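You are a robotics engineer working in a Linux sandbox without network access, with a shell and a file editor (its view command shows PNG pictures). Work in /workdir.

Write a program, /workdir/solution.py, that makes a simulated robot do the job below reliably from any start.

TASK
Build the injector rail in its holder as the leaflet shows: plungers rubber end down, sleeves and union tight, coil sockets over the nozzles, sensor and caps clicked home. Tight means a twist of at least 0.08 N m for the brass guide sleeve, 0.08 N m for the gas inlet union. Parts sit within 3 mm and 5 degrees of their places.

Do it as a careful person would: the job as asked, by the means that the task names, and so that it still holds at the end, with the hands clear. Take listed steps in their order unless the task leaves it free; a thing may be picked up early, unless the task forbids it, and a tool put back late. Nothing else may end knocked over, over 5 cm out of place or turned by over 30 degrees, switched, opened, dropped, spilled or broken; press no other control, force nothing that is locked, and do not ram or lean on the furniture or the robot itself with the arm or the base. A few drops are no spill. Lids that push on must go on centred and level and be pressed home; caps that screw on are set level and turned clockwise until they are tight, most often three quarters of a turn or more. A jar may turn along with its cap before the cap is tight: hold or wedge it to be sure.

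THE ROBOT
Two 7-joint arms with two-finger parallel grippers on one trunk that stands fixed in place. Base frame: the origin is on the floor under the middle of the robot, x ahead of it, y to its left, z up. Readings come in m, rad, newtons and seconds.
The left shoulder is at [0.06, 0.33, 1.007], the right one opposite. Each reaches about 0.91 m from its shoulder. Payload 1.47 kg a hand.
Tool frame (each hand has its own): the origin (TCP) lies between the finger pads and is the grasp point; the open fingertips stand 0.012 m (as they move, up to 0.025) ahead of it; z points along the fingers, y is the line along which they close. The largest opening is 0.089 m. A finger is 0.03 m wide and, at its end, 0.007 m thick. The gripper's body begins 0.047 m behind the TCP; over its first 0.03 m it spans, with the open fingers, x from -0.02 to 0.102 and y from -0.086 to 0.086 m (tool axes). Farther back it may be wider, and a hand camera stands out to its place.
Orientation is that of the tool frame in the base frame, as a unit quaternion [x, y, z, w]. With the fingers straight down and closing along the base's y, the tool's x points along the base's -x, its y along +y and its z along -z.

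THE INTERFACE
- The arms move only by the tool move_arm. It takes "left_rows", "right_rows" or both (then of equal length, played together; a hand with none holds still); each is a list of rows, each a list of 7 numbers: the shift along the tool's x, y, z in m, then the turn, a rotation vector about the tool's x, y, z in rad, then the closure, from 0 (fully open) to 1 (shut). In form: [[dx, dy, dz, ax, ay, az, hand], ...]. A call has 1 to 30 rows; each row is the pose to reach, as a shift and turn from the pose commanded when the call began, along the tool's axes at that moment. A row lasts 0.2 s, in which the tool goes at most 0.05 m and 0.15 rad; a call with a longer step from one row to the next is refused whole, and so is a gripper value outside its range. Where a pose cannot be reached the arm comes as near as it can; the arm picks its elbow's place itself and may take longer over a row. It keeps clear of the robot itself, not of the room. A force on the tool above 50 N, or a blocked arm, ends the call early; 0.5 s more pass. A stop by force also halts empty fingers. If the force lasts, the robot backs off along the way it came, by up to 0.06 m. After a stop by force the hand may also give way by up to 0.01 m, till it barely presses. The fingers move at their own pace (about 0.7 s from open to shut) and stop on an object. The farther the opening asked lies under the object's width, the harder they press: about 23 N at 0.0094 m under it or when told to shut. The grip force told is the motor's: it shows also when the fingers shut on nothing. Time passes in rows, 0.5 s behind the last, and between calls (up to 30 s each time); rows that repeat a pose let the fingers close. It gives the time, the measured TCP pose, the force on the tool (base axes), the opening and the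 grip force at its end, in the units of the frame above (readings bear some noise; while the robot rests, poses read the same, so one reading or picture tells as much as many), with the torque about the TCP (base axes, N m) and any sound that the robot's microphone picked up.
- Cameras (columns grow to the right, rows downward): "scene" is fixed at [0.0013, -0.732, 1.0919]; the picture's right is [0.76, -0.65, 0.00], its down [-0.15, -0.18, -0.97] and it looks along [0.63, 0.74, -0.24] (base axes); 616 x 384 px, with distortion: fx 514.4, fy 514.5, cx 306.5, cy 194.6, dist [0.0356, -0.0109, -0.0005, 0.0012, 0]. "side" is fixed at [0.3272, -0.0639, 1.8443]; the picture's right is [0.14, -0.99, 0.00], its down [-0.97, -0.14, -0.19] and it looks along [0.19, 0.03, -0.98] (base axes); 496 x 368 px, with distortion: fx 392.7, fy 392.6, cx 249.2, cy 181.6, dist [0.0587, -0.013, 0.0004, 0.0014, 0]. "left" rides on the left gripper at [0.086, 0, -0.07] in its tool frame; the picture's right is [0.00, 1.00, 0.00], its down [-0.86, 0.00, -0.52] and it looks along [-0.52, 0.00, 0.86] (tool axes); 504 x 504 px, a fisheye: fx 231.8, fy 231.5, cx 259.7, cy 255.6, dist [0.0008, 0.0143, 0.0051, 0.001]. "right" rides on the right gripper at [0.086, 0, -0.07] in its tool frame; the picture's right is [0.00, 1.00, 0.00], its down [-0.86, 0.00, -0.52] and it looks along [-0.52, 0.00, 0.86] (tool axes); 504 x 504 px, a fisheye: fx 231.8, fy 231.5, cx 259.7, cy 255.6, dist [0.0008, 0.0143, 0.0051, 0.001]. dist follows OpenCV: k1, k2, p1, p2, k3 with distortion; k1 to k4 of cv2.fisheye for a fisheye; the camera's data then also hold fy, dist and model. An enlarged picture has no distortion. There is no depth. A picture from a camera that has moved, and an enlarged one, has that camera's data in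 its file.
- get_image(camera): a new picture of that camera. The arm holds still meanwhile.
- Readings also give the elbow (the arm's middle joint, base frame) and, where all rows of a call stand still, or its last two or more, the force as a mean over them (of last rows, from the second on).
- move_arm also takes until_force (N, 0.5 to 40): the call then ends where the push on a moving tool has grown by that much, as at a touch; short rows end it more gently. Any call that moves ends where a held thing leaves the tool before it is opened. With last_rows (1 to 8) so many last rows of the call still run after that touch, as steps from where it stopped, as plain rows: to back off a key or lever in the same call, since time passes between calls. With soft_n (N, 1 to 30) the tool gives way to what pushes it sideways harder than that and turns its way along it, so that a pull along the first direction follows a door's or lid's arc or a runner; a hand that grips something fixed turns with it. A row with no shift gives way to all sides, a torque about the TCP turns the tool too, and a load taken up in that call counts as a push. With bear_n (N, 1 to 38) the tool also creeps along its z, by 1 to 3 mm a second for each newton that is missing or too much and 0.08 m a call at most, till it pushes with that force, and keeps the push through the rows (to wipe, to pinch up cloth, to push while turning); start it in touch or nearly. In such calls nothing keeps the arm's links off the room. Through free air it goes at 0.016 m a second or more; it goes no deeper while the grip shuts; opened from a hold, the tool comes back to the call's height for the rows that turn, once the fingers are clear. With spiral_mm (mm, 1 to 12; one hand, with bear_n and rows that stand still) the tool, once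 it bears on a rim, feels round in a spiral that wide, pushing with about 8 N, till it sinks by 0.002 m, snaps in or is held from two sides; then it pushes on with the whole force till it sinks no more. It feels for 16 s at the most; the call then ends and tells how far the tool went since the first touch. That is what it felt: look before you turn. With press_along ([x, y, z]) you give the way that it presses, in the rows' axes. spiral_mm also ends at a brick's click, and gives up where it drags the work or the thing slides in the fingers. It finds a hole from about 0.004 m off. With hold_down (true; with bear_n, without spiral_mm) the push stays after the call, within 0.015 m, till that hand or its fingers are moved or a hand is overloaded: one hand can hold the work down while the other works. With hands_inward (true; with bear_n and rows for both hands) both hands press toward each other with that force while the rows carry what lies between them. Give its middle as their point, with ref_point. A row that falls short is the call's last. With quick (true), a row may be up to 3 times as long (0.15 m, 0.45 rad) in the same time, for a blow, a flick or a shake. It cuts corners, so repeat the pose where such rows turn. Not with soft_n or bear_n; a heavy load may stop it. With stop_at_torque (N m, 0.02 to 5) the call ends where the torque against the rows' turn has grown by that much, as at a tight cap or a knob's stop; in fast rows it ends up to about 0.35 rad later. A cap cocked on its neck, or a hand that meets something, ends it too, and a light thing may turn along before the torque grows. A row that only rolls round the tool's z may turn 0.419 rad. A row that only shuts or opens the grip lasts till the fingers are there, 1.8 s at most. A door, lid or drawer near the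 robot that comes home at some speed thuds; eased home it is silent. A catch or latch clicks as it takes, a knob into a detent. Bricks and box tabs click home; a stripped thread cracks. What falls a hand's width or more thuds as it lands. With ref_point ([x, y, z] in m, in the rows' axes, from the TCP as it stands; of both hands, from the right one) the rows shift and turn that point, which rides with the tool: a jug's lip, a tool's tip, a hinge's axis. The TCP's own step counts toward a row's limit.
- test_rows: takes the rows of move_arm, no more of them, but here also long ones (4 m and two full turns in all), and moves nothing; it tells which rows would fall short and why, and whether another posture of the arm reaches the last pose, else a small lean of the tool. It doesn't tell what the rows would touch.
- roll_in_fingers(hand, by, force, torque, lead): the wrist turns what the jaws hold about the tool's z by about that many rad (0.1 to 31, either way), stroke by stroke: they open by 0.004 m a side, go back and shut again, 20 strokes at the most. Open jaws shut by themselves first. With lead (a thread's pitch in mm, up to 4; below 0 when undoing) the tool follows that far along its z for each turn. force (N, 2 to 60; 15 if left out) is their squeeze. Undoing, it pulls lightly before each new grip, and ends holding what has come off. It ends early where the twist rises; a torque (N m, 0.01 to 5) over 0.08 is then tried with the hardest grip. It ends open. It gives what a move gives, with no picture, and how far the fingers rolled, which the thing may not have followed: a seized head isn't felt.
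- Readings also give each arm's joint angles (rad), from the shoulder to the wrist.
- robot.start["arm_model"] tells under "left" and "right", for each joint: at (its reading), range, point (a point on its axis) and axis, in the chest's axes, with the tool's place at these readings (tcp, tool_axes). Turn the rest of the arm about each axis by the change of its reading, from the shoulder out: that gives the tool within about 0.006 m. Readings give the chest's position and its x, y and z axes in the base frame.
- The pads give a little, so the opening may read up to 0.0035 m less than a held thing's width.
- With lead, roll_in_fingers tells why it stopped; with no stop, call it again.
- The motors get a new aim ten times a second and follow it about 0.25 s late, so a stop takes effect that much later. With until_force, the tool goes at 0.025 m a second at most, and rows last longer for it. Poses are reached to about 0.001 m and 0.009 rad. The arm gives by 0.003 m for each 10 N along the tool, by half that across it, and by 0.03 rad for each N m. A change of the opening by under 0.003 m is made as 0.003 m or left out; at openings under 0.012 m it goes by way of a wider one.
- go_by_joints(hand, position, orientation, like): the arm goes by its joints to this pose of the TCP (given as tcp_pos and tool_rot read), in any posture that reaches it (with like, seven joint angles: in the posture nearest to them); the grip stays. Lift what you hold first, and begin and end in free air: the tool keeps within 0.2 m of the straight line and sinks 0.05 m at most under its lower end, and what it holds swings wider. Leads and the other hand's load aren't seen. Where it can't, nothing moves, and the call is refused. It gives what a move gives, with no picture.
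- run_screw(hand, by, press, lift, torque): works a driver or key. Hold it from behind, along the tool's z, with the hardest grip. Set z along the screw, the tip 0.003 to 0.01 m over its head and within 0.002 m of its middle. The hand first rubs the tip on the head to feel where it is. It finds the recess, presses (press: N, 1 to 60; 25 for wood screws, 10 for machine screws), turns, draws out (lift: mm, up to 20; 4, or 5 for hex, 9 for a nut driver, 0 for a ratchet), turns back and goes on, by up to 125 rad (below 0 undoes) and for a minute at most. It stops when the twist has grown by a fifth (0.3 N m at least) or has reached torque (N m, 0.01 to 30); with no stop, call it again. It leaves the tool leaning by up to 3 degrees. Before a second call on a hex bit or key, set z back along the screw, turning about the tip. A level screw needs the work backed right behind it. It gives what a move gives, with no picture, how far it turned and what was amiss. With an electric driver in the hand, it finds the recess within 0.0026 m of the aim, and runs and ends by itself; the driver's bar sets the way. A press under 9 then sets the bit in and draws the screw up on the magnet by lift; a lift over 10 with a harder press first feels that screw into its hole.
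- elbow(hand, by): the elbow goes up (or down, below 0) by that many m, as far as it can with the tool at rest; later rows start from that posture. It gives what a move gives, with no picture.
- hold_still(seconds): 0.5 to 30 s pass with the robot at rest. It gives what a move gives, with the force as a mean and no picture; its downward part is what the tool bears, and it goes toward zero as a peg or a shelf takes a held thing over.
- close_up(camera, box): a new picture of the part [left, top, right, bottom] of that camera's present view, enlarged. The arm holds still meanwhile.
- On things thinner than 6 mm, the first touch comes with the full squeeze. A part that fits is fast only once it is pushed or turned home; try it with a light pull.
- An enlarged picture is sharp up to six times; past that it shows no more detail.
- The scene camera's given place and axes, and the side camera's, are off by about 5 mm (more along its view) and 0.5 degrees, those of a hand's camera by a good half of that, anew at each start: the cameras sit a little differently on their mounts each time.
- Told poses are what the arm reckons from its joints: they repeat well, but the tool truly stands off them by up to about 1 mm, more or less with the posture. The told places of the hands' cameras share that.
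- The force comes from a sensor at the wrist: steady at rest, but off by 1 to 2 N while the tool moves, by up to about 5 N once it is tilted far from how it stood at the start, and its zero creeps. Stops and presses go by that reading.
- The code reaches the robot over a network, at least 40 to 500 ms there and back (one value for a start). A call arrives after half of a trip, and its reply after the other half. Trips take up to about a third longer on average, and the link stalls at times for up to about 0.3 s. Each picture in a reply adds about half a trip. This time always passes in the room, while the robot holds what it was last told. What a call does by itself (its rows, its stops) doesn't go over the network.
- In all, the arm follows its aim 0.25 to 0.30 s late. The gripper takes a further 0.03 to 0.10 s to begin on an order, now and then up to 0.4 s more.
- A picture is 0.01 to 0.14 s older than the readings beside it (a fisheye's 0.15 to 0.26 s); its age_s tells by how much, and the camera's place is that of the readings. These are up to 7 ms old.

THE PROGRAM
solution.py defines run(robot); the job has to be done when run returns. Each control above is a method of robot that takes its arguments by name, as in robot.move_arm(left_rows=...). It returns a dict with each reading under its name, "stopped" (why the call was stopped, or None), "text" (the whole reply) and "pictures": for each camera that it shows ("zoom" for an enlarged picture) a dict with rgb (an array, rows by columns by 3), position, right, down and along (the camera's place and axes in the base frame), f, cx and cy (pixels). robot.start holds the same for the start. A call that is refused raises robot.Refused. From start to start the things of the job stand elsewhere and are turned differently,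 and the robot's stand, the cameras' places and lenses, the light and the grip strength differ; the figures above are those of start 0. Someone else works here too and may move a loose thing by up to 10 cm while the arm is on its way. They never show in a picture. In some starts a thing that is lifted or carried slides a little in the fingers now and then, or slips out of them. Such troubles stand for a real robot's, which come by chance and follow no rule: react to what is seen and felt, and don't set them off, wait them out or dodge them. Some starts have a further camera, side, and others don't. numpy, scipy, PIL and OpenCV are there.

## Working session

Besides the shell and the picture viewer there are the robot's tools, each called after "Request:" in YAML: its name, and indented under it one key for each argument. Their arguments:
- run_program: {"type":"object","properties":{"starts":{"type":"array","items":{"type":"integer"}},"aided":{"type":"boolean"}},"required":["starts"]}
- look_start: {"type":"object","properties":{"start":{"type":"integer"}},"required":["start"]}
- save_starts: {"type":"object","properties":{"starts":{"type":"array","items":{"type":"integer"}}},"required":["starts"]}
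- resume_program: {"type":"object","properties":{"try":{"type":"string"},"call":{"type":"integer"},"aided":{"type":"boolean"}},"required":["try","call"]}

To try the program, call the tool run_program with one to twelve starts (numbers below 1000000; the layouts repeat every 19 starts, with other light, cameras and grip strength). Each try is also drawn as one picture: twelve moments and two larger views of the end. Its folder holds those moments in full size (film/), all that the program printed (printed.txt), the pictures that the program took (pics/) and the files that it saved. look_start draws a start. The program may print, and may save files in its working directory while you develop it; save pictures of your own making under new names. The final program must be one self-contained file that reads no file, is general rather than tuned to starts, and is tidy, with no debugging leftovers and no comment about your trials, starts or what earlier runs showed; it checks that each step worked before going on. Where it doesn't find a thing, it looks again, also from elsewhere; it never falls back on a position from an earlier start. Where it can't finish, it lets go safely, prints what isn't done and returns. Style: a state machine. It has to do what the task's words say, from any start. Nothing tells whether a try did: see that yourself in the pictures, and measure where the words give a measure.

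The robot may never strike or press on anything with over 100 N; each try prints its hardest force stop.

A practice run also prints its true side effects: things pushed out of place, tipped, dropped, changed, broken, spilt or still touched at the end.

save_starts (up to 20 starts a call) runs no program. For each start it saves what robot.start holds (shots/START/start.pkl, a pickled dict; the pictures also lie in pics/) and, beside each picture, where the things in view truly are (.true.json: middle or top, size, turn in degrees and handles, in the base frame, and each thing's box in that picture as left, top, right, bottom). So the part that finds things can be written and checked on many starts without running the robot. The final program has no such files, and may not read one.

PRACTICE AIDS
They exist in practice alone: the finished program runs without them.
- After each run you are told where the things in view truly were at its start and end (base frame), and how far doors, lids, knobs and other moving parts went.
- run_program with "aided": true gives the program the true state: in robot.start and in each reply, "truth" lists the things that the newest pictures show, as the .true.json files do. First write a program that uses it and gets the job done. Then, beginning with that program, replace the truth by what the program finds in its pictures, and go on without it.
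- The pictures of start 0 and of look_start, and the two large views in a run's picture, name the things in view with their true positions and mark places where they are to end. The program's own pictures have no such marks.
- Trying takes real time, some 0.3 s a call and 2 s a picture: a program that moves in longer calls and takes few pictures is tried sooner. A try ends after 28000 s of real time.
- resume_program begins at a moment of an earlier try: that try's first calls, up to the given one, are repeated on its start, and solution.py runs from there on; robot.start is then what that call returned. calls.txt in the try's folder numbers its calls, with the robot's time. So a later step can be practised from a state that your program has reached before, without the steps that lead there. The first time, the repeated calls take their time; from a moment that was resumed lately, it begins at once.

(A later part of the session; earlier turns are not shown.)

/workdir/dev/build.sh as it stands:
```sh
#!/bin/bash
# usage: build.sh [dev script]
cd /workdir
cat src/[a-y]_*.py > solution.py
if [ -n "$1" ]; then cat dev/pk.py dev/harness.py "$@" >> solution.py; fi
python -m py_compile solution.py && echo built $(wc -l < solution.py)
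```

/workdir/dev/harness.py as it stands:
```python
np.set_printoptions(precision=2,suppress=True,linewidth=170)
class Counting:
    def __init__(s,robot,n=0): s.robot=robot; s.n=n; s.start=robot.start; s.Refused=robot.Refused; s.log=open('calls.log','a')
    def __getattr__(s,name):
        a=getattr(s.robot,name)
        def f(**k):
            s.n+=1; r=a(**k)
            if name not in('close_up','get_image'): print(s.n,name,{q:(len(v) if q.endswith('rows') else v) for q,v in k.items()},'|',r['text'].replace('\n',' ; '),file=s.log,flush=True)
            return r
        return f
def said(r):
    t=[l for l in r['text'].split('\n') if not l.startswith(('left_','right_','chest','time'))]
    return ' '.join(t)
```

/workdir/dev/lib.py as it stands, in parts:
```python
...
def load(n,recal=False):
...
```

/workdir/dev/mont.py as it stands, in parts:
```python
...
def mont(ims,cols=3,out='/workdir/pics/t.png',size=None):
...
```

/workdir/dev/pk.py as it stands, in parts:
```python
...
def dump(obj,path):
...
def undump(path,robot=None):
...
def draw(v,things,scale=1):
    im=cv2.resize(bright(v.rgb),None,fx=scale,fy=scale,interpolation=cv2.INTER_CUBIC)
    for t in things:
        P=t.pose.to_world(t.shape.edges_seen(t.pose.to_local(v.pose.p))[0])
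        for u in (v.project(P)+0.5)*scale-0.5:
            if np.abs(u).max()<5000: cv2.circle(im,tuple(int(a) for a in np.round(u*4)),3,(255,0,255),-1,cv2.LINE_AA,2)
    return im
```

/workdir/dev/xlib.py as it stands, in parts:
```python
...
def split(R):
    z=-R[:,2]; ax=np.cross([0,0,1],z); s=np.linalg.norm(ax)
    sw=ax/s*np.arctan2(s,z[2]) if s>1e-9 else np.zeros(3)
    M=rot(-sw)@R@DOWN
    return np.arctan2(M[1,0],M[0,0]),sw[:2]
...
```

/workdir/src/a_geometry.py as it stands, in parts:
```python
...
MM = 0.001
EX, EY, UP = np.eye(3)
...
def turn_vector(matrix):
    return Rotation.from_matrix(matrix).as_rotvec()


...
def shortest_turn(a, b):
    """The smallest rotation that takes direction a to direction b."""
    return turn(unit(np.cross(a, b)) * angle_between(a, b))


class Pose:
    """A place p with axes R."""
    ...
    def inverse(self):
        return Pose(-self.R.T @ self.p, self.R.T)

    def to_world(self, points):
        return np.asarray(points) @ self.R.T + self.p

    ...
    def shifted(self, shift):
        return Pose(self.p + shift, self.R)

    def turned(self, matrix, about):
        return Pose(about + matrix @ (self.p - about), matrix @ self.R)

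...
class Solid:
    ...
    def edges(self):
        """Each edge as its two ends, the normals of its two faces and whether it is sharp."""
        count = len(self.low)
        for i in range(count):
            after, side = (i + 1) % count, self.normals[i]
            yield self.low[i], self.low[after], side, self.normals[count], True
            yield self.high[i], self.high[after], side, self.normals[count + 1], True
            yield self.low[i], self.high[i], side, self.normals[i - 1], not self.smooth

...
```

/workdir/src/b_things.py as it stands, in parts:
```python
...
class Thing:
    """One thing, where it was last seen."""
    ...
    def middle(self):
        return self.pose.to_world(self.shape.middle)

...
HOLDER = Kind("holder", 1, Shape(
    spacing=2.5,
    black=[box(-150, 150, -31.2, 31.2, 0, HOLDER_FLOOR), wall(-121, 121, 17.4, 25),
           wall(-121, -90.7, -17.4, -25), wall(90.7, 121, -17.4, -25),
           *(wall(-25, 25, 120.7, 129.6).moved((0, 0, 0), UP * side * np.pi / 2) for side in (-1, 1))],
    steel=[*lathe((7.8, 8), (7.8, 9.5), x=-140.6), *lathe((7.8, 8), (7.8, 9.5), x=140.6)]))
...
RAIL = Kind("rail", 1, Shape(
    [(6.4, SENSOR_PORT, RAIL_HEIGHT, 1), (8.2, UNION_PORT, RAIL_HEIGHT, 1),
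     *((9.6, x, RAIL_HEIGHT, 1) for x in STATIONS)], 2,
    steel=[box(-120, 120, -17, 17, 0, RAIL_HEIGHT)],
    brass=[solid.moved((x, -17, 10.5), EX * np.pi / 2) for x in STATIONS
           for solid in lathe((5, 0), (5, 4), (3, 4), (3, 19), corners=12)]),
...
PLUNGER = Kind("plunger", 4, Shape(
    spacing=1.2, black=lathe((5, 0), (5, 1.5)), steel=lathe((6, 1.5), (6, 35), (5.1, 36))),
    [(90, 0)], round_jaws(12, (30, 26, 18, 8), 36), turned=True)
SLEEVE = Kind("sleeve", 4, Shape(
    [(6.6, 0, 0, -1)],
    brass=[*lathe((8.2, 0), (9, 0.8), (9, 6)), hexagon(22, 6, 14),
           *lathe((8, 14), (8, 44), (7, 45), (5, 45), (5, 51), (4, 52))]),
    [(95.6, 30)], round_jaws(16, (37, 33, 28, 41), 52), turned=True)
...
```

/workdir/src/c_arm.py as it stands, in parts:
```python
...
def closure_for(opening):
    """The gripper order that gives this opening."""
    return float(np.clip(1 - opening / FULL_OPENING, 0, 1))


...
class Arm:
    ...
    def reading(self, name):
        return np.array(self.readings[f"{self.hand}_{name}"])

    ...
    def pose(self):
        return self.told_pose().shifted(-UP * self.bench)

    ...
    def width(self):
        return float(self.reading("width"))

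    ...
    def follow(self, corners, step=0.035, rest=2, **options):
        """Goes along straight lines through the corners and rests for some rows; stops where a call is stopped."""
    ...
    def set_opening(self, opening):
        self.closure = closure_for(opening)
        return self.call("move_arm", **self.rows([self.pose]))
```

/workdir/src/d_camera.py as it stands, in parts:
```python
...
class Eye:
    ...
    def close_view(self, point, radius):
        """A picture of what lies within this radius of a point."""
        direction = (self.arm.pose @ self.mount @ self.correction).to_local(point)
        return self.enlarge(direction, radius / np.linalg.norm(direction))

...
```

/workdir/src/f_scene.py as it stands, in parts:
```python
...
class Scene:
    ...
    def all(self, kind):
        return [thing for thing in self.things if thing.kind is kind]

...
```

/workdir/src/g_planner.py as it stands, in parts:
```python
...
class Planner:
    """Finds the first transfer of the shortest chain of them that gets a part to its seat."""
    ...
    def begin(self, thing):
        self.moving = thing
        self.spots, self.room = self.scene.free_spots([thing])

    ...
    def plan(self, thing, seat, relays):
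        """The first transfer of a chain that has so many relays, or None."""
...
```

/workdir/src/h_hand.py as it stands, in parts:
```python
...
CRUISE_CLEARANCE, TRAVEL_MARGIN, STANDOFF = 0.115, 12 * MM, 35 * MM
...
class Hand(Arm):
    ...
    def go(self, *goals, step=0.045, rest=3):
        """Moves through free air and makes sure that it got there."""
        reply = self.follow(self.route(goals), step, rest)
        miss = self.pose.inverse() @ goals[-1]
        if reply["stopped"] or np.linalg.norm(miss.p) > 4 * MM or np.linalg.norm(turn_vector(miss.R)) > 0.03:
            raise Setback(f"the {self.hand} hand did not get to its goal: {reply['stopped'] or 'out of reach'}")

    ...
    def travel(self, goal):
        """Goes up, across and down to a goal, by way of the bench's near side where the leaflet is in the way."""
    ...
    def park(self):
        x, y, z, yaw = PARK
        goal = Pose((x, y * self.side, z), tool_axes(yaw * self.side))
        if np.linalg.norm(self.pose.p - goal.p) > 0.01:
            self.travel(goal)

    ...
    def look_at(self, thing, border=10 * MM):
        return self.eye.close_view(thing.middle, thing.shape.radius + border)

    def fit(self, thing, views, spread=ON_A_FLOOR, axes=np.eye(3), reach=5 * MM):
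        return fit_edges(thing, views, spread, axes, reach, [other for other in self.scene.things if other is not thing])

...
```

```bash
cd /workdir; cat > dev/xc.py <<'E'
class Seat:
    def __init__(s,pose): s.pose=pose
SHOTS=[]
def shot(v,things,name):
    cv2.imwrite('%02d_%s.jpg'%(len(SHOTS),name),cv2.cvtColor(draw(v,things),cv2.COLOR_RGB2BGR)); SHOTS.append((name,v,[Thing(t.kind,t.pose) for t in things]))
def show(p): return '%s %s'%(p.p/MM,np.degrees(turn_vector(p.R)))
def resume(robot,path):
    n=int(path.split('ck')[-1][:-4]); robot=Counting(robot,n); S,hands=undump(path,robot); hands[0].readings.update(robot.start); return robot,S,hands
def save(robot,S,hands):
    dump((S,hands),'ck%d.pkl'%robot.n); dump(SHOTS,'shots.pkl'); print('ck',robot.n)
def pick(h,thing,grip):
    h.closure=closure_for(grip.opening)
    h.travel(grip.tool(thing).shifted(UP*STANDOFF))
    v=h.look_at(thing); t,share=h.fit(thing,[v]); shot(v,[t],'over'); print(thing.kind.name,'over',show(thing.pose.inverse()@t.pose),'%.2f'%share,'w',h.width,grip.opening); thing.pose=t.pose
    tool=grip.tool(thing); h.go(tool.shifted(UP*STANDOFF*0.9),rest=0); h.follow([tool],0.008,rest=2,until_force=6); print(' at',show(h.pose.inverse()@tool),h.reading('wrist_force'))
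    v=h.look_at(thing); t,share=h.fit(thing,[v]); shot(v,[t],'at'); print(' fit',show(thing.pose.inverse()@t.pose),'%.2f'%share); thing.pose=t.pose
    h.set_opening(0); print(' closed',h.width,h.reading('finger_force'),h.reading('wrist_force'),h.reading('wrist_torque'))
    h.hold=h.pose.inverse()@thing.pose; h.load=thing
    c=h.hold.to_world(thing.kind.jaws[grip.jaws][2]); print(' hold',show(h.hold),c/MM); h.hold=h.hold.shifted(-EY*c[1])
    h.go(h.pose.shifted(UP*0.03),step=0.015); inhand(h)
def inhand(h,views=None):
    views=views or [h.look_at(h.load)]
    t,share=h.fit(h.load,views,np.array([1*MM,.5*MM,2*MM,.01,.03,.2 if h.load.kind.turned else .01]),h.pose.R,3*MM); shot(views[0],[t],'held')
    new=h.pose.inverse()@t.pose; print(' held',(new.to_world(t.shape.middle)-h.hold.to_world(t.shape.middle))/MM,np.degrees(turn_vector(new.R@h.hold.R.T)),'%.2f'%share,'w %.4f'%h.width,h.reading('wrist_force'))
    h.hold=new; h.load.pose=t.pose
E
cat > dev/x2.py <<'E'
def run(robot):
    robot,S,hands=resume(robot,'/workdir/runs/012_start0/ck55.pkl'); L,R=hands
    P=Planner(S,hands); H=S.all(HOLDER)[0]; rail=S.all(RAIL)[0]; P.begin(rail)
    tr=P.plan(rail,Seat(H.pose@Pose(UP*8*MM)),0); h=tr.grip.arm; print(h.hand,tr.grip.yaw)
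    pick(h,rail,tr.grip)
    def over(z): return (H.pose@Pose(UP*z))@h.hold.inverse()
    h.travel(over(40*MM))
    for z in (40*MM,26*MM):
        h.go(over(z))
        V=[h.eye.close_view(H.pose.to_world((x,0,0.03)),0.04) for x in(-0.11,0.11)]+[h.look_at(rail)]
        inhand(h,V); t,share=h.fit(H,V); print('holder',show(H.pose.inverse()@t.pose),share); H.pose=t.pose
        for v in V: shot(v,[H,rail],'hover')
    h.go(over(26*MM)); print('rel',show(H.pose.inverse()@rail.pose))
    r=h.follow([over(5*MM)],0.004,rest=2,until_force=8); print(said(r),h.reading('wrist_force'),show(H.pose.inverse()@rail.pose))
    r=h.set_opening(0.05); print(said(r)); h.load=None
    h.go(h.pose.shifted(UP*0.06))
    V=[h.eye.close_view(H.pose.to_world((x,0,0.03)),0.04) for x in(-0.11,0.11)]+[h.look_at(rail)]
    rail.pose=H.pose@Pose(UP*8*MM); t,share=h.fit(rail,V); print('seated',show(H.pose.inverse()@t.pose),share); rail.pose=t.pose
    for v in V: shot(v,[H,rail],'seated')
    save(robot,S,hands)
E
dev/build.sh dev/xc.py dev/x2.py
```

```text
built 1402
```

Request:
resume_program:
  try: "012_start0"
  call: 55

```text
start 0: the program ran to its end; ended at 144 s after 25 calls; force stops 0; side effects: none; picture: runs/013_start0/film.png
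truly, at the start (base frame, m): injector rail middle [0.556, -0.151, 0.755], turned 10.0 degrees; injector plunger middle [0.583, 0.321, 0.758], turned 164.0 degrees; injector coil middle [0.654, 0.348, 0.755], turned 4.0 degrees; injector plunger middle [0.753, 0.324, 0.768], turned -93.0 degrees; injector coil middle [0.539, 0.23, 0.755], turned 92.0 degrees; injector plunger middle [0.751, 0.288, 0.768], turned -93.0 degrees; injector coil middle [0.744, -0.369, 0.755], turned -18.0 degrees; injector plunger middle [0.653, 0.231, 0.758], turned 112.0 degrees; injector coil middle [0.49, -0.288, 0.755], turned 179.0 degrees; brass guide sleeve middle [0.742, -0.242, 0.75], turned 157.0 degrees; coil retaining cap middle [0.456, 0.183, 0.746], turned -43.0 degrees; brass guide sleeve middle [0.532, -0.231, 0.75], turned -177.0 degrees; coil retaining cap middle [0.611, 0.035, 0.746], turned -103.0 degrees; brass guide sleeve middle [0.646, -0.354, 0.75], turned 20.0 degrees; coil retaining cap middle [0.534, 0.089, 0.746], turned 132.0 degrees; brass guide sleeve middle [0.815, -0.146, 0.75], turned 180.0 degrees
truly, at the end (base frame, m): injector rail middle [0.675, 0.05, 0.763], turned -90.0 degrees; injector plunger middle [0.583, 0.321, 0.758], turned 164.0 degrees; injector coil middle [0.654, 0.348, 0.755], turned 4.0 degrees; injector plunger middle [0.753, 0.324, 0.768], turned -93.0 degrees; injector coil middle [0.539, 0.23, 0.755], turned 92.0 degrees; injector plunger middle [0.751, 0.288, 0.768], turned -93.0 degrees; injector coil middle [0.744, -0.369, 0.755], turned -18.0 degrees; injector plunger middle [0.653, 0.231, 0.758], turned 112.0 degrees; injector coil middle [0.49, -0.288, 0.755], turned 179.0 degrees; brass guide sleeve middle [0.742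, -0.242, 0.75], turned 157.0 degrees; coil retaining cap middle [0.456, 0.183, 0.746], turned -43.0 degrees; brass guide sleeve middle [0.532, -0.231, 0.75], turned -177.0 degrees; coil retaining cap middle [0.611, 0.035, 0.746], turned -103.0 degrees; brass guide sleeve middle [0.646, -0.354, 0.75], turned 20.0 degrees; coil retaining cap middle [0.534, 0.089, 0.746], turned 132.0 degrees; brass guide sleeve middle [0.815, -0.146, 0.75], turned 180.0 degrees
left 0.16713496116080728
rail over [-0.81  1.55  0.83] [-0.01 -0.06 -0.06] 0.78 w 0.0488 0.048
 at [ 0.29  0.24 -0.84] [-0.1  -0.24 -0.22] [0.1 0.1 0.3]
 fit [0.06 0.05 0.31] [ 0.02  0.03 -0.02] 0.79
 closed 0.034 23.3 [0.  0.5 0.5] [-0.02  0.07  0.01]
 hold [ 0.16  0.38 41.27] [  0.14 179.77  -0.41] [ 0.26  0.26 16.77]
 held [-0.05 -0.06  0.09] [-0.09  0.13  0.01] 0.80 w 0.0340 [-0.2 -0.2 -5.2]
 held [-1.37 -0.16 -0.27] [-0.05 -0.22  0.12] 0.81 w 0.0340 [ 0.1  0.1 -5.1]
holder [ 0.1  -0.53  0.39] [ 0.   -0.2   0.05] 0.8317984952285562
 held [0.37 0.47 0.02] [ 0.01 -0.04 -0.01] 0.78 w 0.0340 [ 0.1  0.1 -4.9]
holder [-0.38 -0.02 -0.89] [ 0.03 -0.09  0.02] 0.5198565157527648
rel [ 0.27  0.25 26.07] [-0.05 -0.16 -0.01]
left joints allow a turn about the tool's z of: [5.236, -1.396] stopped in row 8 (left hand): the force on the tool changed by as much as was asked; the commanded pose now lies on the row's line, as far along as the tool got [ 2.8 -0.6 -2.9] [-0.57  0.84  9.67] [-0.13 -0.08 -0.01]
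left joints allow a turn about the tool's z of: [5.236, -1.396]
seated [-0.69  0.4   9.01] [-0.05  0.   -0.16] 0.7990623831646688
ck 80
```

```bash
cd /workdir; cat > dev/mj.py <<'E'
import sys,glob,cv2
sys.path.insert(0,'/workdir/dev'); from mont import mont
fs=sorted(glob.glob(sys.argv[1]+'/*.jpg')); idx=eval(sys.argv[2]) if len(sys.argv)>2 else range(len(fs))
print([fs[i].split('/')[-1] for i in idx])
mont([cv2.imread(fs[i])[...,::-1] for i in idx],int(sys.argv[3]) if len(sys.argv)>3 else 3,size=int(sys.argv[4]) if len(sys.argv)>4 else None)
E
python dev/mj.py runs/013_start0 "[0,2,4,5,6,8,9,11,12]" 3 460; tail -4 runs/013_start0/calls.txt; tail -5 runs/013_start0/calls.log | cut -c1-900
```

```text
['00_over.jpg', '02_held.jpg', '04_hover.jpg', '05_hover.jpg', '06_hover.jpg', '08_hover.jpg', '09_hover.jpg', '11_seated.jpg', '12_seated.jpg']
77 142.0 s move_arm
78 142.3 s close_up
79 142.8 s close_up
80 143.3 s close_up
70 move_arm {'left_rows': 4} | time: 133.2 ; left_tcp_pos: [0.6833, 0.0501, 0.808] ; left_tool_rot: [0.706, 0.708, 0.002, -0.002] ; left_wrist_force: [0.1, 0.1, -4.9] ; left_mean force: [0.2, -0.11, -5.09] ; left_wrist_torque: [0.0, 0.02, 0.02] ; left_width: 0.034 ; left_finger_force: 22.7 ; left_joint angles: [0.705, 0.997, -0.504, 1.086, 0.454, 1.162, 1.796] ; left_elbow: [0.283, 0.1738, 1.127] ; right_tcp_pos: [0.3002, -0.5208, 1.0601] ; right_tool_rot: [0.604, 0.797, 0.001, 0.0] ; right_wrist_force: [-0.4, 0.1, -0.1] ; right_mean force: [-0.34, 0.16, -0.09] ; right_wrist_torque: [-0.01, -0.06, 0.0] ; right_width: 0.0888 ; right_finger_force: 0.1 ; right_joint angles: [0.059, -0.71, -0.513, 2.293, -0.325, 1.494, -2.162] ; right_elbow: [-0.094, -0.365, 1.259] ; left joints allow a turn about the tool's z of: [5.236, -1.396] ; chest position: [-0.0001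, 0.0, 1.007] ; chest axes: [[1.0, 0
74 move_arm {'left_rows': 4} | time: 136.4 ; left_tcp_pos: [0.6837, 0.0503, 0.8072] ; left_tool_rot: [0.706, 0.708, -0.002, -0.001] ; left_wrist_force: [0.0, -0.2, -5.0] ; left_mean force: [-0.15, -0.14, -4.9] ; left_wrist_torque: [0.03, 0.0, 0.01] ; left_width: 0.034 ; left_finger_force: 22.3 ; left_joint angles: [0.698, 1.0, -0.501, 1.079, 0.457, 1.168, 1.792] ; left_elbow: [0.2839, 0.175, 1.1259] ; right_tcp_pos: [0.3002, -0.5208, 1.0601] ; right_tool_rot: [0.604, 0.797, 0.001, 0.0] ; right_wrist_force: [-0.3, 0.1, -0.3] ; right_mean force: [-0.38, 0.14, -0.08] ; right_wrist_torque: [-0.01, -0.05, 0.0] ; right_width: 0.0888 ; right_finger_force: 0.0 ; right_joint angles: [0.059, -0.71, -0.513, 2.292, -0.325, 1.494, -2.162] ; right_elbow: [-0.094, -0.365, 1.259] ; left joints allow a turn about the tool's z of: [5.236, -1.396] ; chest position: [-0.0001, 0.0, 1.007] ; chest axes: [[1.0
75 move_arm {'left_rows': 8, 'until_force': 8} | time: 138.9 ; left_tcp_pos: [0.6844, 0.051, 0.7908] ; left_tool_rot: [0.706, 0.708, -0.002, -0.002] ; left_wrist_force: [2.8, -0.6, -2.9] ; left_mean force: [1.9, 0.39, 2.34] ; left_wrist_torque: [0.07, -0.07, -0.04] ; left_width: 0.034 ; left_finger_force: 23.1 ; left_joint angles: [0.695, 1.025, -0.49, 1.084, 0.461, 1.14, 1.787] ; left_elbow: [0.2869, 0.174, 1.1201] ; right_tcp_pos: [0.3002, -0.5208, 1.06] ; right_tool_rot: [0.604, 0.797, 0.001, 0.0] ; right_wrist_force: [-0.5, 0.3, -0.1] ; right_mean force: [-0.39, 0.18, -0.07] ; right_wrist_torque: [-0.04, -0.08, 0.0] ; right_width: 0.0888 ; right_finger_force: 0.1 ; right_joint angles: [0.059, -0.71, -0.513, 2.293, -0.325, 1.494, -2.162] ; right_elbow: [-0.094, -0.365, 1.259] ; left joints allow a turn about the tool's z of: [5.236, -1.396] ; chest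 position: [-0.0001, 0.0, 1.007] ; ch
76 move_arm {'left_rows': 1} | time: 140.2 ; left_tcp_pos: [0.6844, 0.051, 0.7909] ; left_tool_rot: [0.706, 0.708, -0.002, -0.002] ; left_wrist_force: [0.1, -0.1, 0.2] ; left_mean force: [0.6, -0.15, -0.28] ; left_wrist_torque: [0.02, 0.01, 0.0] ; left_width: 0.0502 ; left_finger_force: 0.0 ; left_joint angles: [0.693, 1.025, -0.49, 1.082, 0.461, 1.14, 1.787] ; left_elbow: [0.2869, 0.174, 1.1201] ; right_tcp_pos: [0.3001, -0.5208, 1.0601] ; right_tool_rot: [0.604, 0.797, 0.001, 0.0] ; right_wrist_force: [-0.3, 0.3, -0.1] ; right_mean force: [-0.37, 0.18, -0.05] ; right_wrist_torque: [-0.04, -0.04, 0.0] ; right_width: 0.0888 ; right_finger_force: 0.1 ; right_joint angles: [0.059, -0.71, -0.513, 2.293, -0.325, 1.494, -2.162] ; right_elbow: [-0.094, -0.365, 1.259] ; left joints allow a turn about the tool's z of: [5.236, -1.396] ; chest position: [-0.0002, 0.0, 1.007] ; chest axes: [[1.0, 0
77 move_arm {'left_rows': 5} | time: 142.0 ; left_tcp_pos: [0.6842, 0.051, 0.8514] ; left_tool_rot: [0.706, 0.708, -0.002, -0.002] ; left_wrist_force: [-0.1, -0.2, 0.4] ; left_mean force: [-0.34, -0.14, 0.63] ; left_wrist_torque: [0.03, -0.01, 0.01] ; left_width: 0.0502 ; left_finger_force: 0.1 ; left_joint angles: [0.688, 0.953, -0.504, 1.03, 0.429, 1.257, 1.808] ; left_elbow: [0.2809, 0.1808, 1.139] ; right_tcp_pos: [0.3001, -0.5208, 1.0601] ; right_tool_rot: [0.604, 0.797, 0.001, 0.0] ; right_wrist_force: [-0.3, 0.3, 0.1] ; right_mean force: [-0.26, 0.22, 0.09] ; right_wrist_torque: [-0.04, -0.05, 0.0] ; right_width: 0.0888 ; right_finger_force: 0.1 ; right_joint angles: [0.059, -0.71, -0.513, 2.293, -0.325, 1.494, -2.162] ; right_elbow: [-0.094, -0.365, 1.259] ; left joints allow a turn about the tool's z of: [5.236, -1.396] ; chest position: [-0.0002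, 0.0, 1.007] ; chest axes: [[1.0
```

View /workdir/pics/t.png

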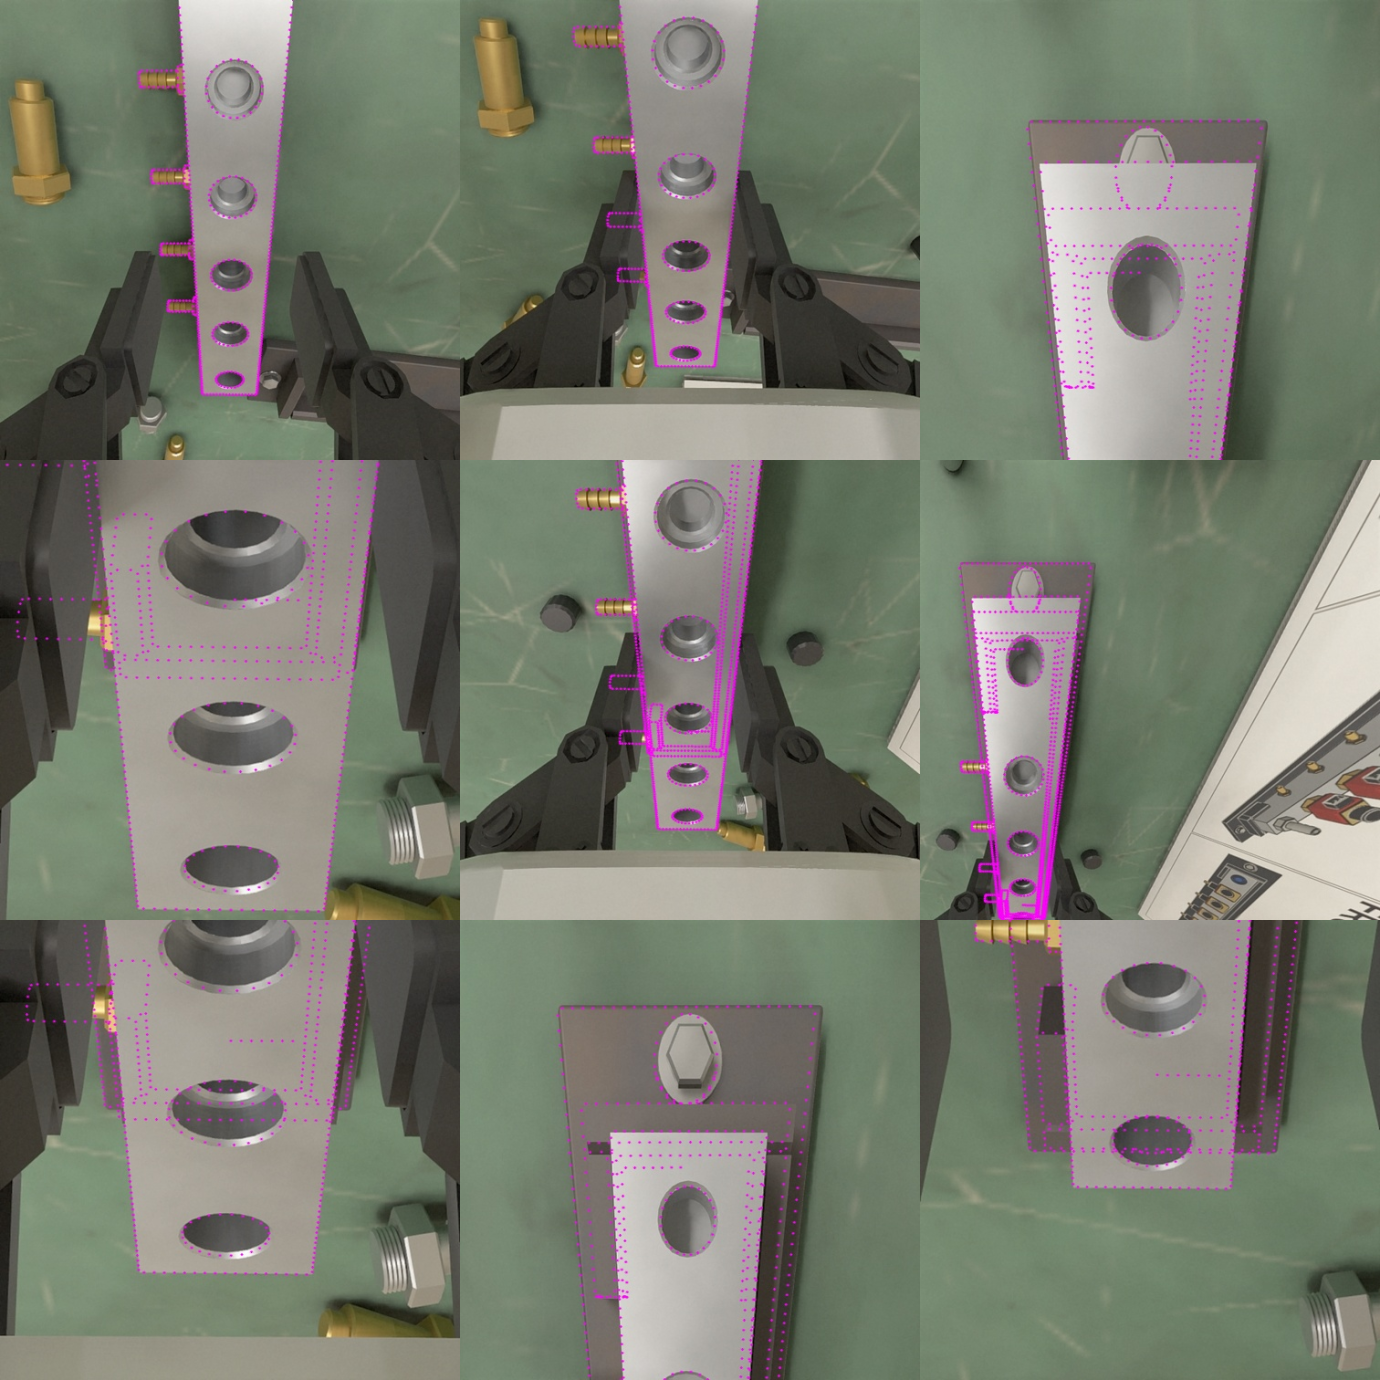

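```bash
cd /workdir; cat >> dev/xc.py <<'E'
def mouth(rail,x,z=30): return rail.pose@Pose(np.array([x,0,z])*MM)
def aim(h,seat,z):
    """tool pose with the held part upright, z over the seat"""
    part=h.load.pose
    if h.load.kind.turned: goal=Pose(seat.p+UP*z,shortest_turn(part.axis,seat.axis)@part.R)
    else: goal=seat.shifted(UP*z)
    return goal@h.hold.inverse()
def hover(h,rail,seat,z):
    h.go(aim(h,seat,z))
    v=h.eye.close_view(seat.p+UP*(0.5*z+0.012),0.034); inhand(h,[v]); t,share=h.fit(rail,[v],np.array([1,1,.5,.1,.1,3])*MM,reach=3*MM); print(' rail',show(rail.pose.inverse()@t.pose),'%.2f'%share); rail.pose=t.pose; shot(v,[rail,h.load],'hover')
E
cat > dev/x3.py <<'E'
def run(robot):
    robot,S,hands=resume(robot,'/workdir/runs/013_start0/ck80.pkl'); L,R=hands
    P=Planner(S,hands); rail=S.all(RAIL)[0]
    h=L; p0=h.pose
    for d in [(0.5,0,0),(0.5,0,0),(0.5,0,0),(-0.5,0,0),(-0.5,0,0),(0,0.5,0),(0,0.5,0),(0,-1,0),(0,0,-2),(0,0,-2),(0,0,0),(2,2,0),(-2,-2,0),(0,0,10),(0,0,-10)]:
        a=h.pose; h.follow([a.shifted(np.array(d)*MM)],rest=2); print(d,(h.pose.p-a.p)/MM,np.degrees(turn_vector(h.pose.R@a.R.T)))
    th=min(S.all(PLUNGER),key=lambda t:t.middle[0]); P.begin(th)
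    tr=P.plan(th,Seat(mouth(rail,-63,14)),0); h=tr.grip.arm; print(h.hand,tr.grip.yaw)
    pick(h,th,tr.grip)
    h.travel(tr.tool_at_goal.shifted(UP*0.03))
    hover(h,rail,mouth(rail,-63),6*MM)
    h.go(aim(h,mouth(rail,-63),3*MM)); print('rel',show(mouth(rail,-63).inverse()@th.pose))
    r=h.follow([h.pose.shifted(-UP*0.03)],0.004,rest=2,until_force=5); print(said(r),h.reading('wrist_force'),show(mouth(rail,-63).inverse()@th.pose))
    v=h.eye.close_view(mouth(rail,-63).p,0.034); shot(v,[rail,th],'in')
    r=h.set_opening(0.026); print(said(r)); h.load=None
    h.go(h.pose.shifted(UP*0.04))
    v=h.look_at(th); t,share=h.fit(th,[v],np.array([1,1,2,30,30,1])*MM); print('seated',show(mouth(rail,-63).inverse()@t.pose),share); th.pose=t.pose; shot(v,[rail,th],'seated')
    save(robot,S,hands)
E
dev/build.sh dev/xc.py dev/x3.py
```

```text
built 1410
```

Request:
resume_program:
  try: "013_start0"
  call: 80

```text
start 0: the program ran to its end; ended at 191 s after 32 calls; force stops 0; side effects: none; picture: runs/014_start0/film.png
truly, at the start (base frame, m): injector rail middle [0.556, -0.151, 0.755], turned 10.0 degrees; injector plunger middle [0.583, 0.321, 0.758], turned 164.0 degrees; injector coil middle [0.654, 0.348, 0.755], turned 4.0 degrees; injector plunger middle [0.753, 0.324, 0.768], turned -93.0 degrees; injector coil middle [0.539, 0.23, 0.755], turned 92.0 degrees; injector plunger middle [0.751, 0.288, 0.768], turned -93.0 degrees; injector coil middle [0.744, -0.369, 0.755], turned -18.0 degrees; injector plunger middle [0.653, 0.231, 0.758], turned 112.0 degrees; injector coil middle [0.49, -0.288, 0.755], turned 179.0 degrees; brass guide sleeve middle [0.742, -0.242, 0.75], turned 157.0 degrees; coil retaining cap middle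 [0.456, 0.183, 0.746], turned -43.0 degrees; brass guide sleeve middle [0.532, -0.231, 0.75], turned -177.0 degrees; coil retaining cap middle [0.611, 0.035, 0.746], turned -103.0 degrees; brass guide sleeve middle [0.646, -0.354, 0.75], turned 20.0 degrees; coil retaining cap middle [0.534, 0.089, 0.746], turned 132.0 degrees; brass guide sleeve middle [0.815, -0.146, 0.75], turned 180.0 degrees
truly, at the end (base frame, m): injector rail middle [0.675, 0.05, 0.763], turned -90.0 degrees; injector plunger middle [0.685, 0.113, 0.78], turned 164.0 degrees; injector coil middle [0.654, 0.348, 0.755], turned 4.0 degrees; injector plunger middle [0.753, 0.324, 0.768], turned -93.0 degrees; injector coil middle [0.539, 0.23, 0.755], turned 92.0 degrees; injector plunger middle [0.751, 0.288, 0.768], turned -93.0 degrees; injector coil middle [0.744, -0.369, 0.755], turned -18.0 degrees; injector plunger middle [0.653, 0.231, 0.758], turned 112.0 degrees; injector coil middle [0.49, -0.288, 0.755], turned 179.0 degrees; brass guide sleeve middle [0.742, -0.242, 0.75], turned 157.0 degrees; coil retaining cap middle [0.456, 0.183, 0.746], turned -43.0 degrees; brass guide sleeve middle [0.532, -0.231, 0.75], turned -177.0 degrees; coil retaining cap middle [0.611, 0.035, 0.746], turned -103.0 degrees; brass guide sleeve middle [0.646, -0.354, 0.75], turned 20.0 degrees; coil retaining cap middle [0.534, 0.089, 0.746], turned 132.0 degrees; brass guide sleeve middle [0.815, -0.146, 0.75], turned 180.0 degrees
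(0.5, 0, 0) [0. 0. 0.] [0. 0. 0.]
(0.5, 0, 0) [1.4 0.  0. ] [0. 0. 0.]
(0.5, 0, 0) [0.  0.1 0. ] [0. 0. 0.]
(-0.5, 0, 0) [0. 0. 0.] [0. 0. 0.]
(-0.5, 0, 0) [-0.7  0.1 -0.5] [0. 0. 0.]
(0, 0.5, 0) [0. 0. 0.] [0. 0. 0.]
(0, 0.5, 0) [-0.8  0.8  0.3] [0. 0. 0.]
(0, -1, 0) [ 1.  -0.8 -0.3] [0. 0. 0.]
(0, 0, -2) [-0.2  0.1 -1.9] [0. 0. 0.]
(0, 0, -2) [ 0.   0.  -1.9] [0. 0. 0.]
(0, 0, 0) [0.  0.  0.1] [0. 0. 0.]
(2, 2, 0) [2.  1.9 0.1] [0. 0. 0.]
(-2, -2, 0) [-2.3 -2.2  0.1] [0. 0. 0.]
(0, 0, 10) [-0.3 -0.3  9.7] [0. 0. 0.]
(0, 0, -10) [  0.5   0.4 -10.1] [0. 0. 0.]
left 4.71238898038469
plunger over [ 0.64 -1.04  0.27] [ 0.02 -0.    0.53] 0.81 w 0.0261 0.026000000000000002
 at [-0.19  0.46 -0.23] [-0.08  0.08  0.  ] [0.2 0.  0.2]
 fit [-0.05  0.47  0.39] [0.01 0.02 0.25] 0.85
 closed 0.0119 23.0 [0.1 0.  0.1] [0.   0.03 0.02]
 hold [ 0.33  0.37 47.69] [-127.78 -126.75    0.1 ] [ 0.3   0.35 17.69]
 held [ 0.34 -0.01 -0.09] [-0.46 -0.1  -1.49] 0.81 w 0.0119 [-0.1  0.  -0.1]
 held [ 0.08 -0.08 -0.9 ] [-0.07 -0.19  0.23] 0.88 w 0.0119 [0.1 0.  0.1]
 rail [ 0.45 -0.02  0.43] [0.   0.   0.02] 0.80
rel [0.77 0.15 3.93] [-0.15 -0.15 91.8 ]
left joints allow a turn about the tool's z of: [5.236, -1.571] stopped in row 8 (left hand): the force on the tool changed by as much as was asked; the commanded pose now lies on the row's line, as far along as the tool got [ 0.1 -0.1  0.9] [  0.28   0.2  -15.56] [-0.15 -0.15 91.8 ]
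left joints allow a turn about the tool's z of: [5.236, -1.571]
seated [  0.39  -0.01 -15.47] [-0.24  0.22 91.8 ] 0.8550591821726338
ck 112
```

```bash
cd /workdir; python dev/mj.py runs/014_start0 "[0,1,2,4,5,6]" 3 460
```

```text
['00_over.jpg', '01_at.jpg', '02_held.jpg', '04_hover.jpg', '05_in.jpg', '06_seated.jpg']
```

View /workdir/pics/t.png

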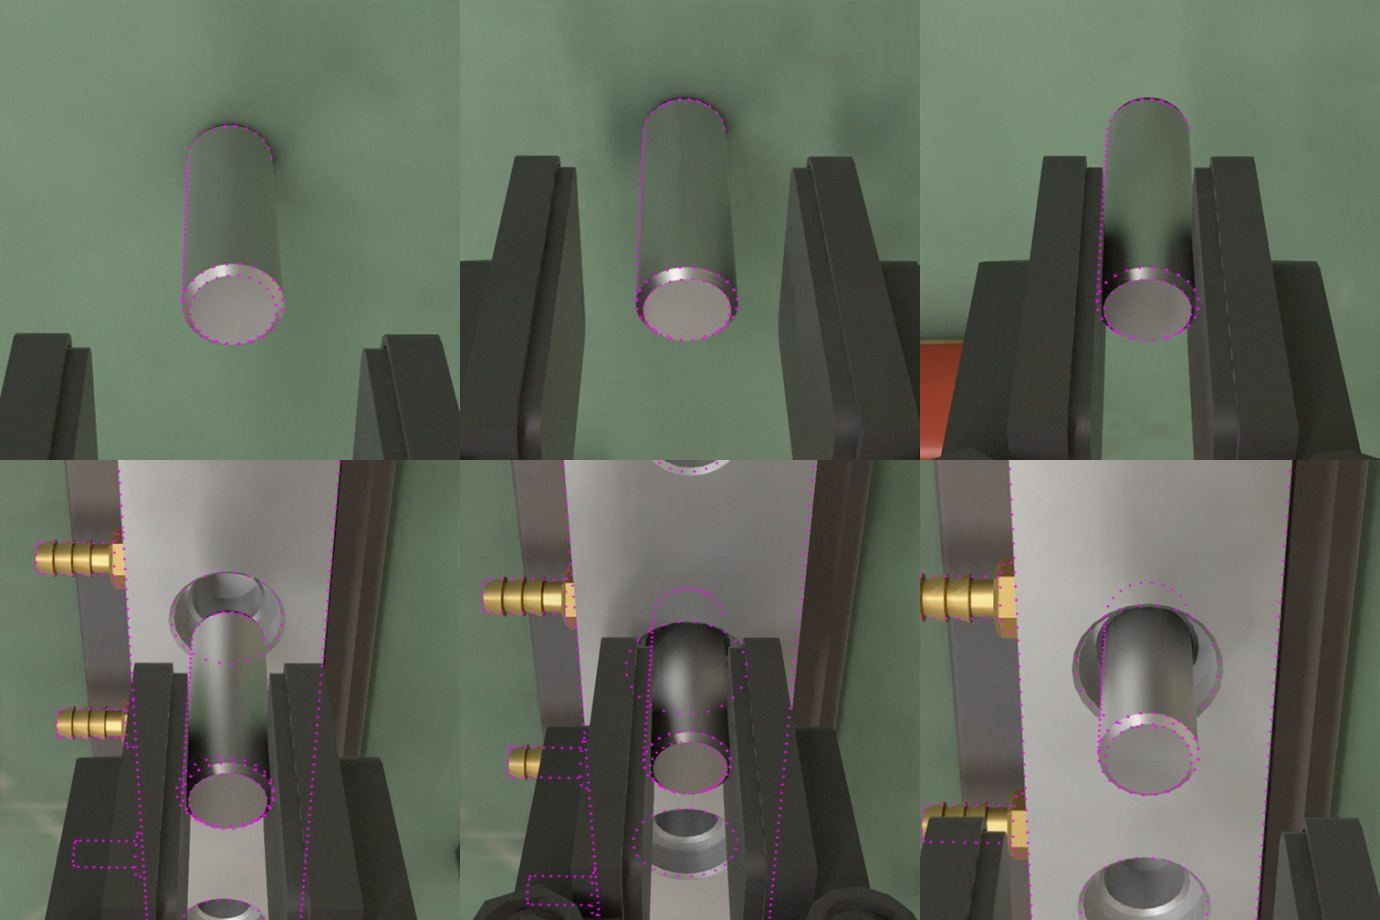

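```bash
cd /workdir; sed -i 's/side, self.normals\[i - 1\], not self.smooth/side, self.normals[(i - 1) % count], not self.smooth/' src/a_geometry.py
cat >> dev/xc.py <<'E'
def park_other(h,hands):
    for o in hands:
        if o is not h: o.park()
def relay(tr,hands):
    h=tr.grip.arm; th=tr.thing; park_other(h,hands); print('RELAY',h.hand,tr.grip.jaws,np.degrees(tr.grip.lean),tr.goal.p)
    pick(h,th,tr.grip)
    h.travel(tr.tool_at_goal.shifted(UP*0.02)); inhand(h)
    fix=shortest_turn(th.pose.axis,tr.goal.axis); goal=h.pose.turned(fix,th.middle); b=Thing(th.kind,goal@h.hold).bottom; print(' fix',np.degrees(turn_vector(fix)),b)
    h.go(goal.shifted(-UP*(b-0.006)))
    r=h.follow([h.pose.shifted(-UP*0.012)],0.003,rest=2,until_force=3); print(said(r)[50:110],h.reading('wrist_force'),th.bottom,np.degrees(th.tilt))
    h.set_opening(tr.grip.width(th)+0.014); h.load=None
    h.go(h.pose.shifted(UP*0.04),step=0.02)
    th.pose=Pose(th.pose.p*(1,1,0),shortest_turn(th.pose.axis,UP)@th.pose.R)
    v=h.look_at(th); t,share=h.fit(th,[v]); print(' put',show(th.pose.inverse()@t.pose),share); th.pose=t.pose; shot(v,[th],'put')
def to_mouth(tr,hands,rail,x,z):
    h=tr.grip.arm; th=tr.thing; park_other(h,hands); print('SEAT',h.hand,th.kind.name,x)
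    pick(h,th,tr.grip)
    h.travel(tr.tool_at_goal.shifted(UP*(mouth(rail,x,z).p[2]-tr.goal.p[2]+0.015)))
    hover(h,rail,mouth(rail,x,z),6*MM)
    h.go(aim(h,mouth(rail,x,z),3*MM)); print(' rel',show(mouth(rail,x).inverse()@th.pose))
    return h,th
def report(h,r,rail,x): print('  ',said(r).split('] ',1)[-1][:300],'F',h.reading('wrist_force'),'T',h.reading('wrist_torque'),'w %.4f'%h.width,show(mouth(rail,x).inverse()@(h.pose@h.hold)))
def leave(h,th,rail,x,opening,up=0.04):
    h.set_opening(opening); h.load=None
    h.go(h.pose.shifted(UP*up),step=0.02)
    v=h.look_at(th); t,share=h.fit(th,[v],np.array([1,1,2,30,30,300])*MM); print(' seated',show(mouth(rail,x).inverse()@t.pose),share); th.pose=t.pose; shot(v,[th],'seated')
E
cat > dev/x4.py <<'E'
def run(robot):
    robot,S,hands=resume(robot,'/workdir/runs/014_start0/ck112.pkl'); L,R=hands
    P=Planner(S,hands); rail=S.all(RAIL)[0]
    for th,x in zip([t for t in S.all(PLUNGER) if t.middle[1]>0.15],(-21,21,63)):
        P.begin(th); tr=P.plan(th,Seat(mouth(rail,x,14)),0); h,th=to_mouth(tr,hands,rail,x,30)
        report(h,h.follow([h.pose.shifted(-UP*0.03)],0.004,rest=2,until_force=5),rail,x); leave(h,th,rail,x,0.026)
    save(robot,S,hands)
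    th=min(S.all(SLEEVE),key=lambda t:t.middle[0]); P.begin(th); x=63
    relay(P.plan(th,Seat(mouth(rail,x,24)),1),hands)
    P.begin(th); h,th=to_mouth(P.plan(th,Seat(mouth(rail,x,24)),0),hands,rail,x,50)
    report(h,h.follow([h.pose.shifted(-UP*0.035)],0.004,rest=2,until_force=5),rail,x)
    v=h.eye.close_view(mouth(rail,x).p+UP*0.015,0.034); shot(v,[rail,th],'in')
    save(robot,S,hands)
E
dev/build.sh dev/xc.py dev/x4.py
```

```text
built 1431
```

Request:
resume_program:
  try: "014_start0"
  call: 112

```text
start 0: the program ran to its end; ended at 322 s after 78 calls; force stops 0; side effects: none; picture: runs/015_start0/film.png
truly, at the start (base frame, m): injector rail middle [0.556, -0.151, 0.755], turned 10.0 degrees; injector plunger middle [0.583, 0.321, 0.758], turned 164.0 degrees; injector coil middle [0.654, 0.348, 0.755], turned 4.0 degrees; injector plunger middle [0.753, 0.324, 0.768], turned -93.0 degrees; injector coil middle [0.539, 0.23, 0.755], turned 92.0 degrees; injector plunger middle [0.751, 0.288, 0.768], turned -93.0 degrees; injector coil middle [0.744, -0.369, 0.755], turned -18.0 degrees; injector plunger middle [0.653, 0.231, 0.758], turned 112.0 degrees; injector coil middle [0.49, -0.288, 0.755], turned 179.0 degrees; brass guide sleeve middle [0.742, -0.242, 0.75], turned 157.0 degrees; coil retaining cap middle [0.456, 0.183, 0.746], turned -43.0 degrees; brass guide sleeve middle [0.532, -0.231, 0.75], turned -177.0 degrees; coil retaining cap middle [0.611, 0.035, 0.746], turned -103.0 degrees; brass guide sleeve middle [0.646, -0.354, 0.75], turned 20.0 degrees; coil retaining cap middle [0.534, 0.089, 0.746], turned 132.0 degrees; brass guide sleeve middle [0.815, -0.146, 0.75], turned 180.0 degrees
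truly, at the end (base frame, m): injector rail middle [0.675, 0.05, 0.763], turned -90.0 degrees; injector plunger middle [0.685, 0.113, 0.78], turned 164.0 degrees; injector coil middle [0.654, 0.348, 0.755], turned 4.0 degrees; injector plunger middle [0.685, 0.071, 0.78], turned -100.0 degrees; injector coil middle [0.539, 0.23, 0.755], turned 92.0 degrees; injector plunger middle [0.685, 0.029, 0.78], turned -94.0 degrees; injector coil middle [0.744, -0.369, 0.755], turned -18.0 degrees; injector plunger middle [0.685, -0.013, 0.78], turned 114.0 degrees; injector coil middle [0.49, -0.288, 0.755], turned 179.0 degrees; brass guide sleeve middle [0.742, -0.242, 0.75], turned 157.0 degrees; coil retaining cap middle [0.456, 0.183, 0.746], turned -43.0 degrees; brass guide sleeve middle [0.59, -0.277, 0.75], turned 176.0 degrees; coil retaining cap middle [0.611, 0.035, 0.746], turned -103.0 degrees; brass guide sleeve middle [0.646, -0.354, 0.75], turned 20.0 degrees; coil retaining cap middle [0.534, 0.089, 0.746], turned 132.0 degrees; brass guide sleeve middle [0.815, -0.146, 0.75], turned 180.0 degrees
g as the tool got F [0.1 0.  1. ] T [-0.02  0.02  0.01] w 0.0119 [  0.27   0.08 -15.63] [-0.01  0.03 91.7 ]
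 seated [  0.3   -0.33 -15.76] [-0.15  0.44 92.65] 0.8734510475446227
SEAT left plunger 63
plunger over [ 0.67 -0.68  0.09] [ 0.   -0.01  1.42] 0.76 w 0.0257 0.026000000000000002
 at [-0.6  -0.29  0.14] [-0.08 -0.08  0.  ] [ 0.  -0.2  0.5]
 fit [0.02 0.16 0.27] [ 0.02  0.01 -0.74] 0.78
 closed 0.0119 23.0 [ 0.  -0.3  0.5] [ 0.05 -0.01  0.01]
 hold [-0.41 -0.13 48.19] [125.43 129.04   0.06] [-0.38 -0.13 18.19]
 held [ 0.21 -0.07 -0.5 ] [0.27 0.02 0.79] 0.83 w 0.0119 [ 0.  -0.5  0.1]
 held [ 0.17 -0.02 -0.35] [ 0.03 -0.24 -0.39] 0.90 w 0.0119 [-0.3 -0.2  0. ]
 rail [ 0.26 -0.18  0.11] [-0.   -0.   -0.02] 0.81
 rel [0.88 0.06 2.85] [-0.09 -0.16 90.46]
   stopped in row 8 (left hand): the force on the tool changed by as much as was asked; the commanded pose now lies on the row's line, as far along as the tool got F [-0.1  0.   0.9] T [0.01 0.   0.01] w 0.0119 [  0.98   0.21 -16.35] [-0.09 -0.16 90.46]
 seated [  0.91   0.24 -16.62] [-0.29 -0.   90.01] 0.8539496719438303
ck 160
RELAY left 0 -35.0 [ 0.54 -0.1   0.  ]
sleeve over [ 1.12  1.2  -6.04] [ 0.52 -0.3   0.06] 0.08 w 0.0297 0.03
 at [ 0.02 -0.65 -0.45] [-0.12  0.42  0.04] [-0.4  0.2 -0.1]
 fit [-0.7  -1.61 -0.64] [-0.09  0.06 -0.01] 0.11
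 closed 0.0 18.3 [-0.5  0.1 -0.1] [-0.03 -0.06 -0.02]
 hold [-22.54   1.16  39.11] [-139.32   37.26  -80.72] [ 9.54  1.08 20.69]
 held [-0.46  0.13 -2.41] [0.02 0.35 0.77] 0.30 w 0.0000 [-0.3 -0.1 -0.2]
 held [-0.2   0.11 -1.09] [0.02 0.34 2.52] 0.25 w 0.0000 [ 0.7 -2.6 -0.3]
 fix [2.18 1.83 0.  ] 0.02158526901667503
.745, -5.236] [ 0.6 -2.4 -0.2] -0.0057570058714589666 0.04992196156490543
 put [-1.3   1.24 -0.02] [ 0.   -0.    1.04] 0.02725433531874215
SEAT left sleeve 63
sleeve over [ 1.09 -2.29 -0.01] [ 0.   -0.    0.28] 0.03 w 0.03 0.03
 at [-0.24 -0.44 -0.24] [ 0.   0.  -0.1] [0.1 0.2 0.5]
 fit [2.72 3.56 0.08] [-0.   -0.   -5.17] 0.06
 closed 0.0 18.2 [0.2 0.1 0.6] [-0.02  0.02  0.  ]
 hold [ 0.15 -4.91 55.07] [-174.98   42.19    0.  ] [ 0.15 -4.9  18.07]
 held [-0.18  0.   -0.41] [ 0.01 -0.28 -0.12] 0.05 w 0.0000 [-0.1  0.   0.4]
 held [0.66 0.05 1.99] [-0.03  0.49  5.39] 0.21 w 0.0000 [0.1 0.2 0.7]
 rail [ 0.49 -0.36 -0.02] [-0.   -0.   -0.07] 0.76
 rel [-0.1   0.37 23.56] [ 0.16  0.24 -9.96]
   left joints allow a turn about the tool's z of: [1.571, -4.887] F [-0.3 -0.2  0.8] T [ 0.01 -0.05  0.  ] w 0.0000 [ -0.68  -0.03 -11.74] [ 0.16  0.24 -9.96]
ck 190
```

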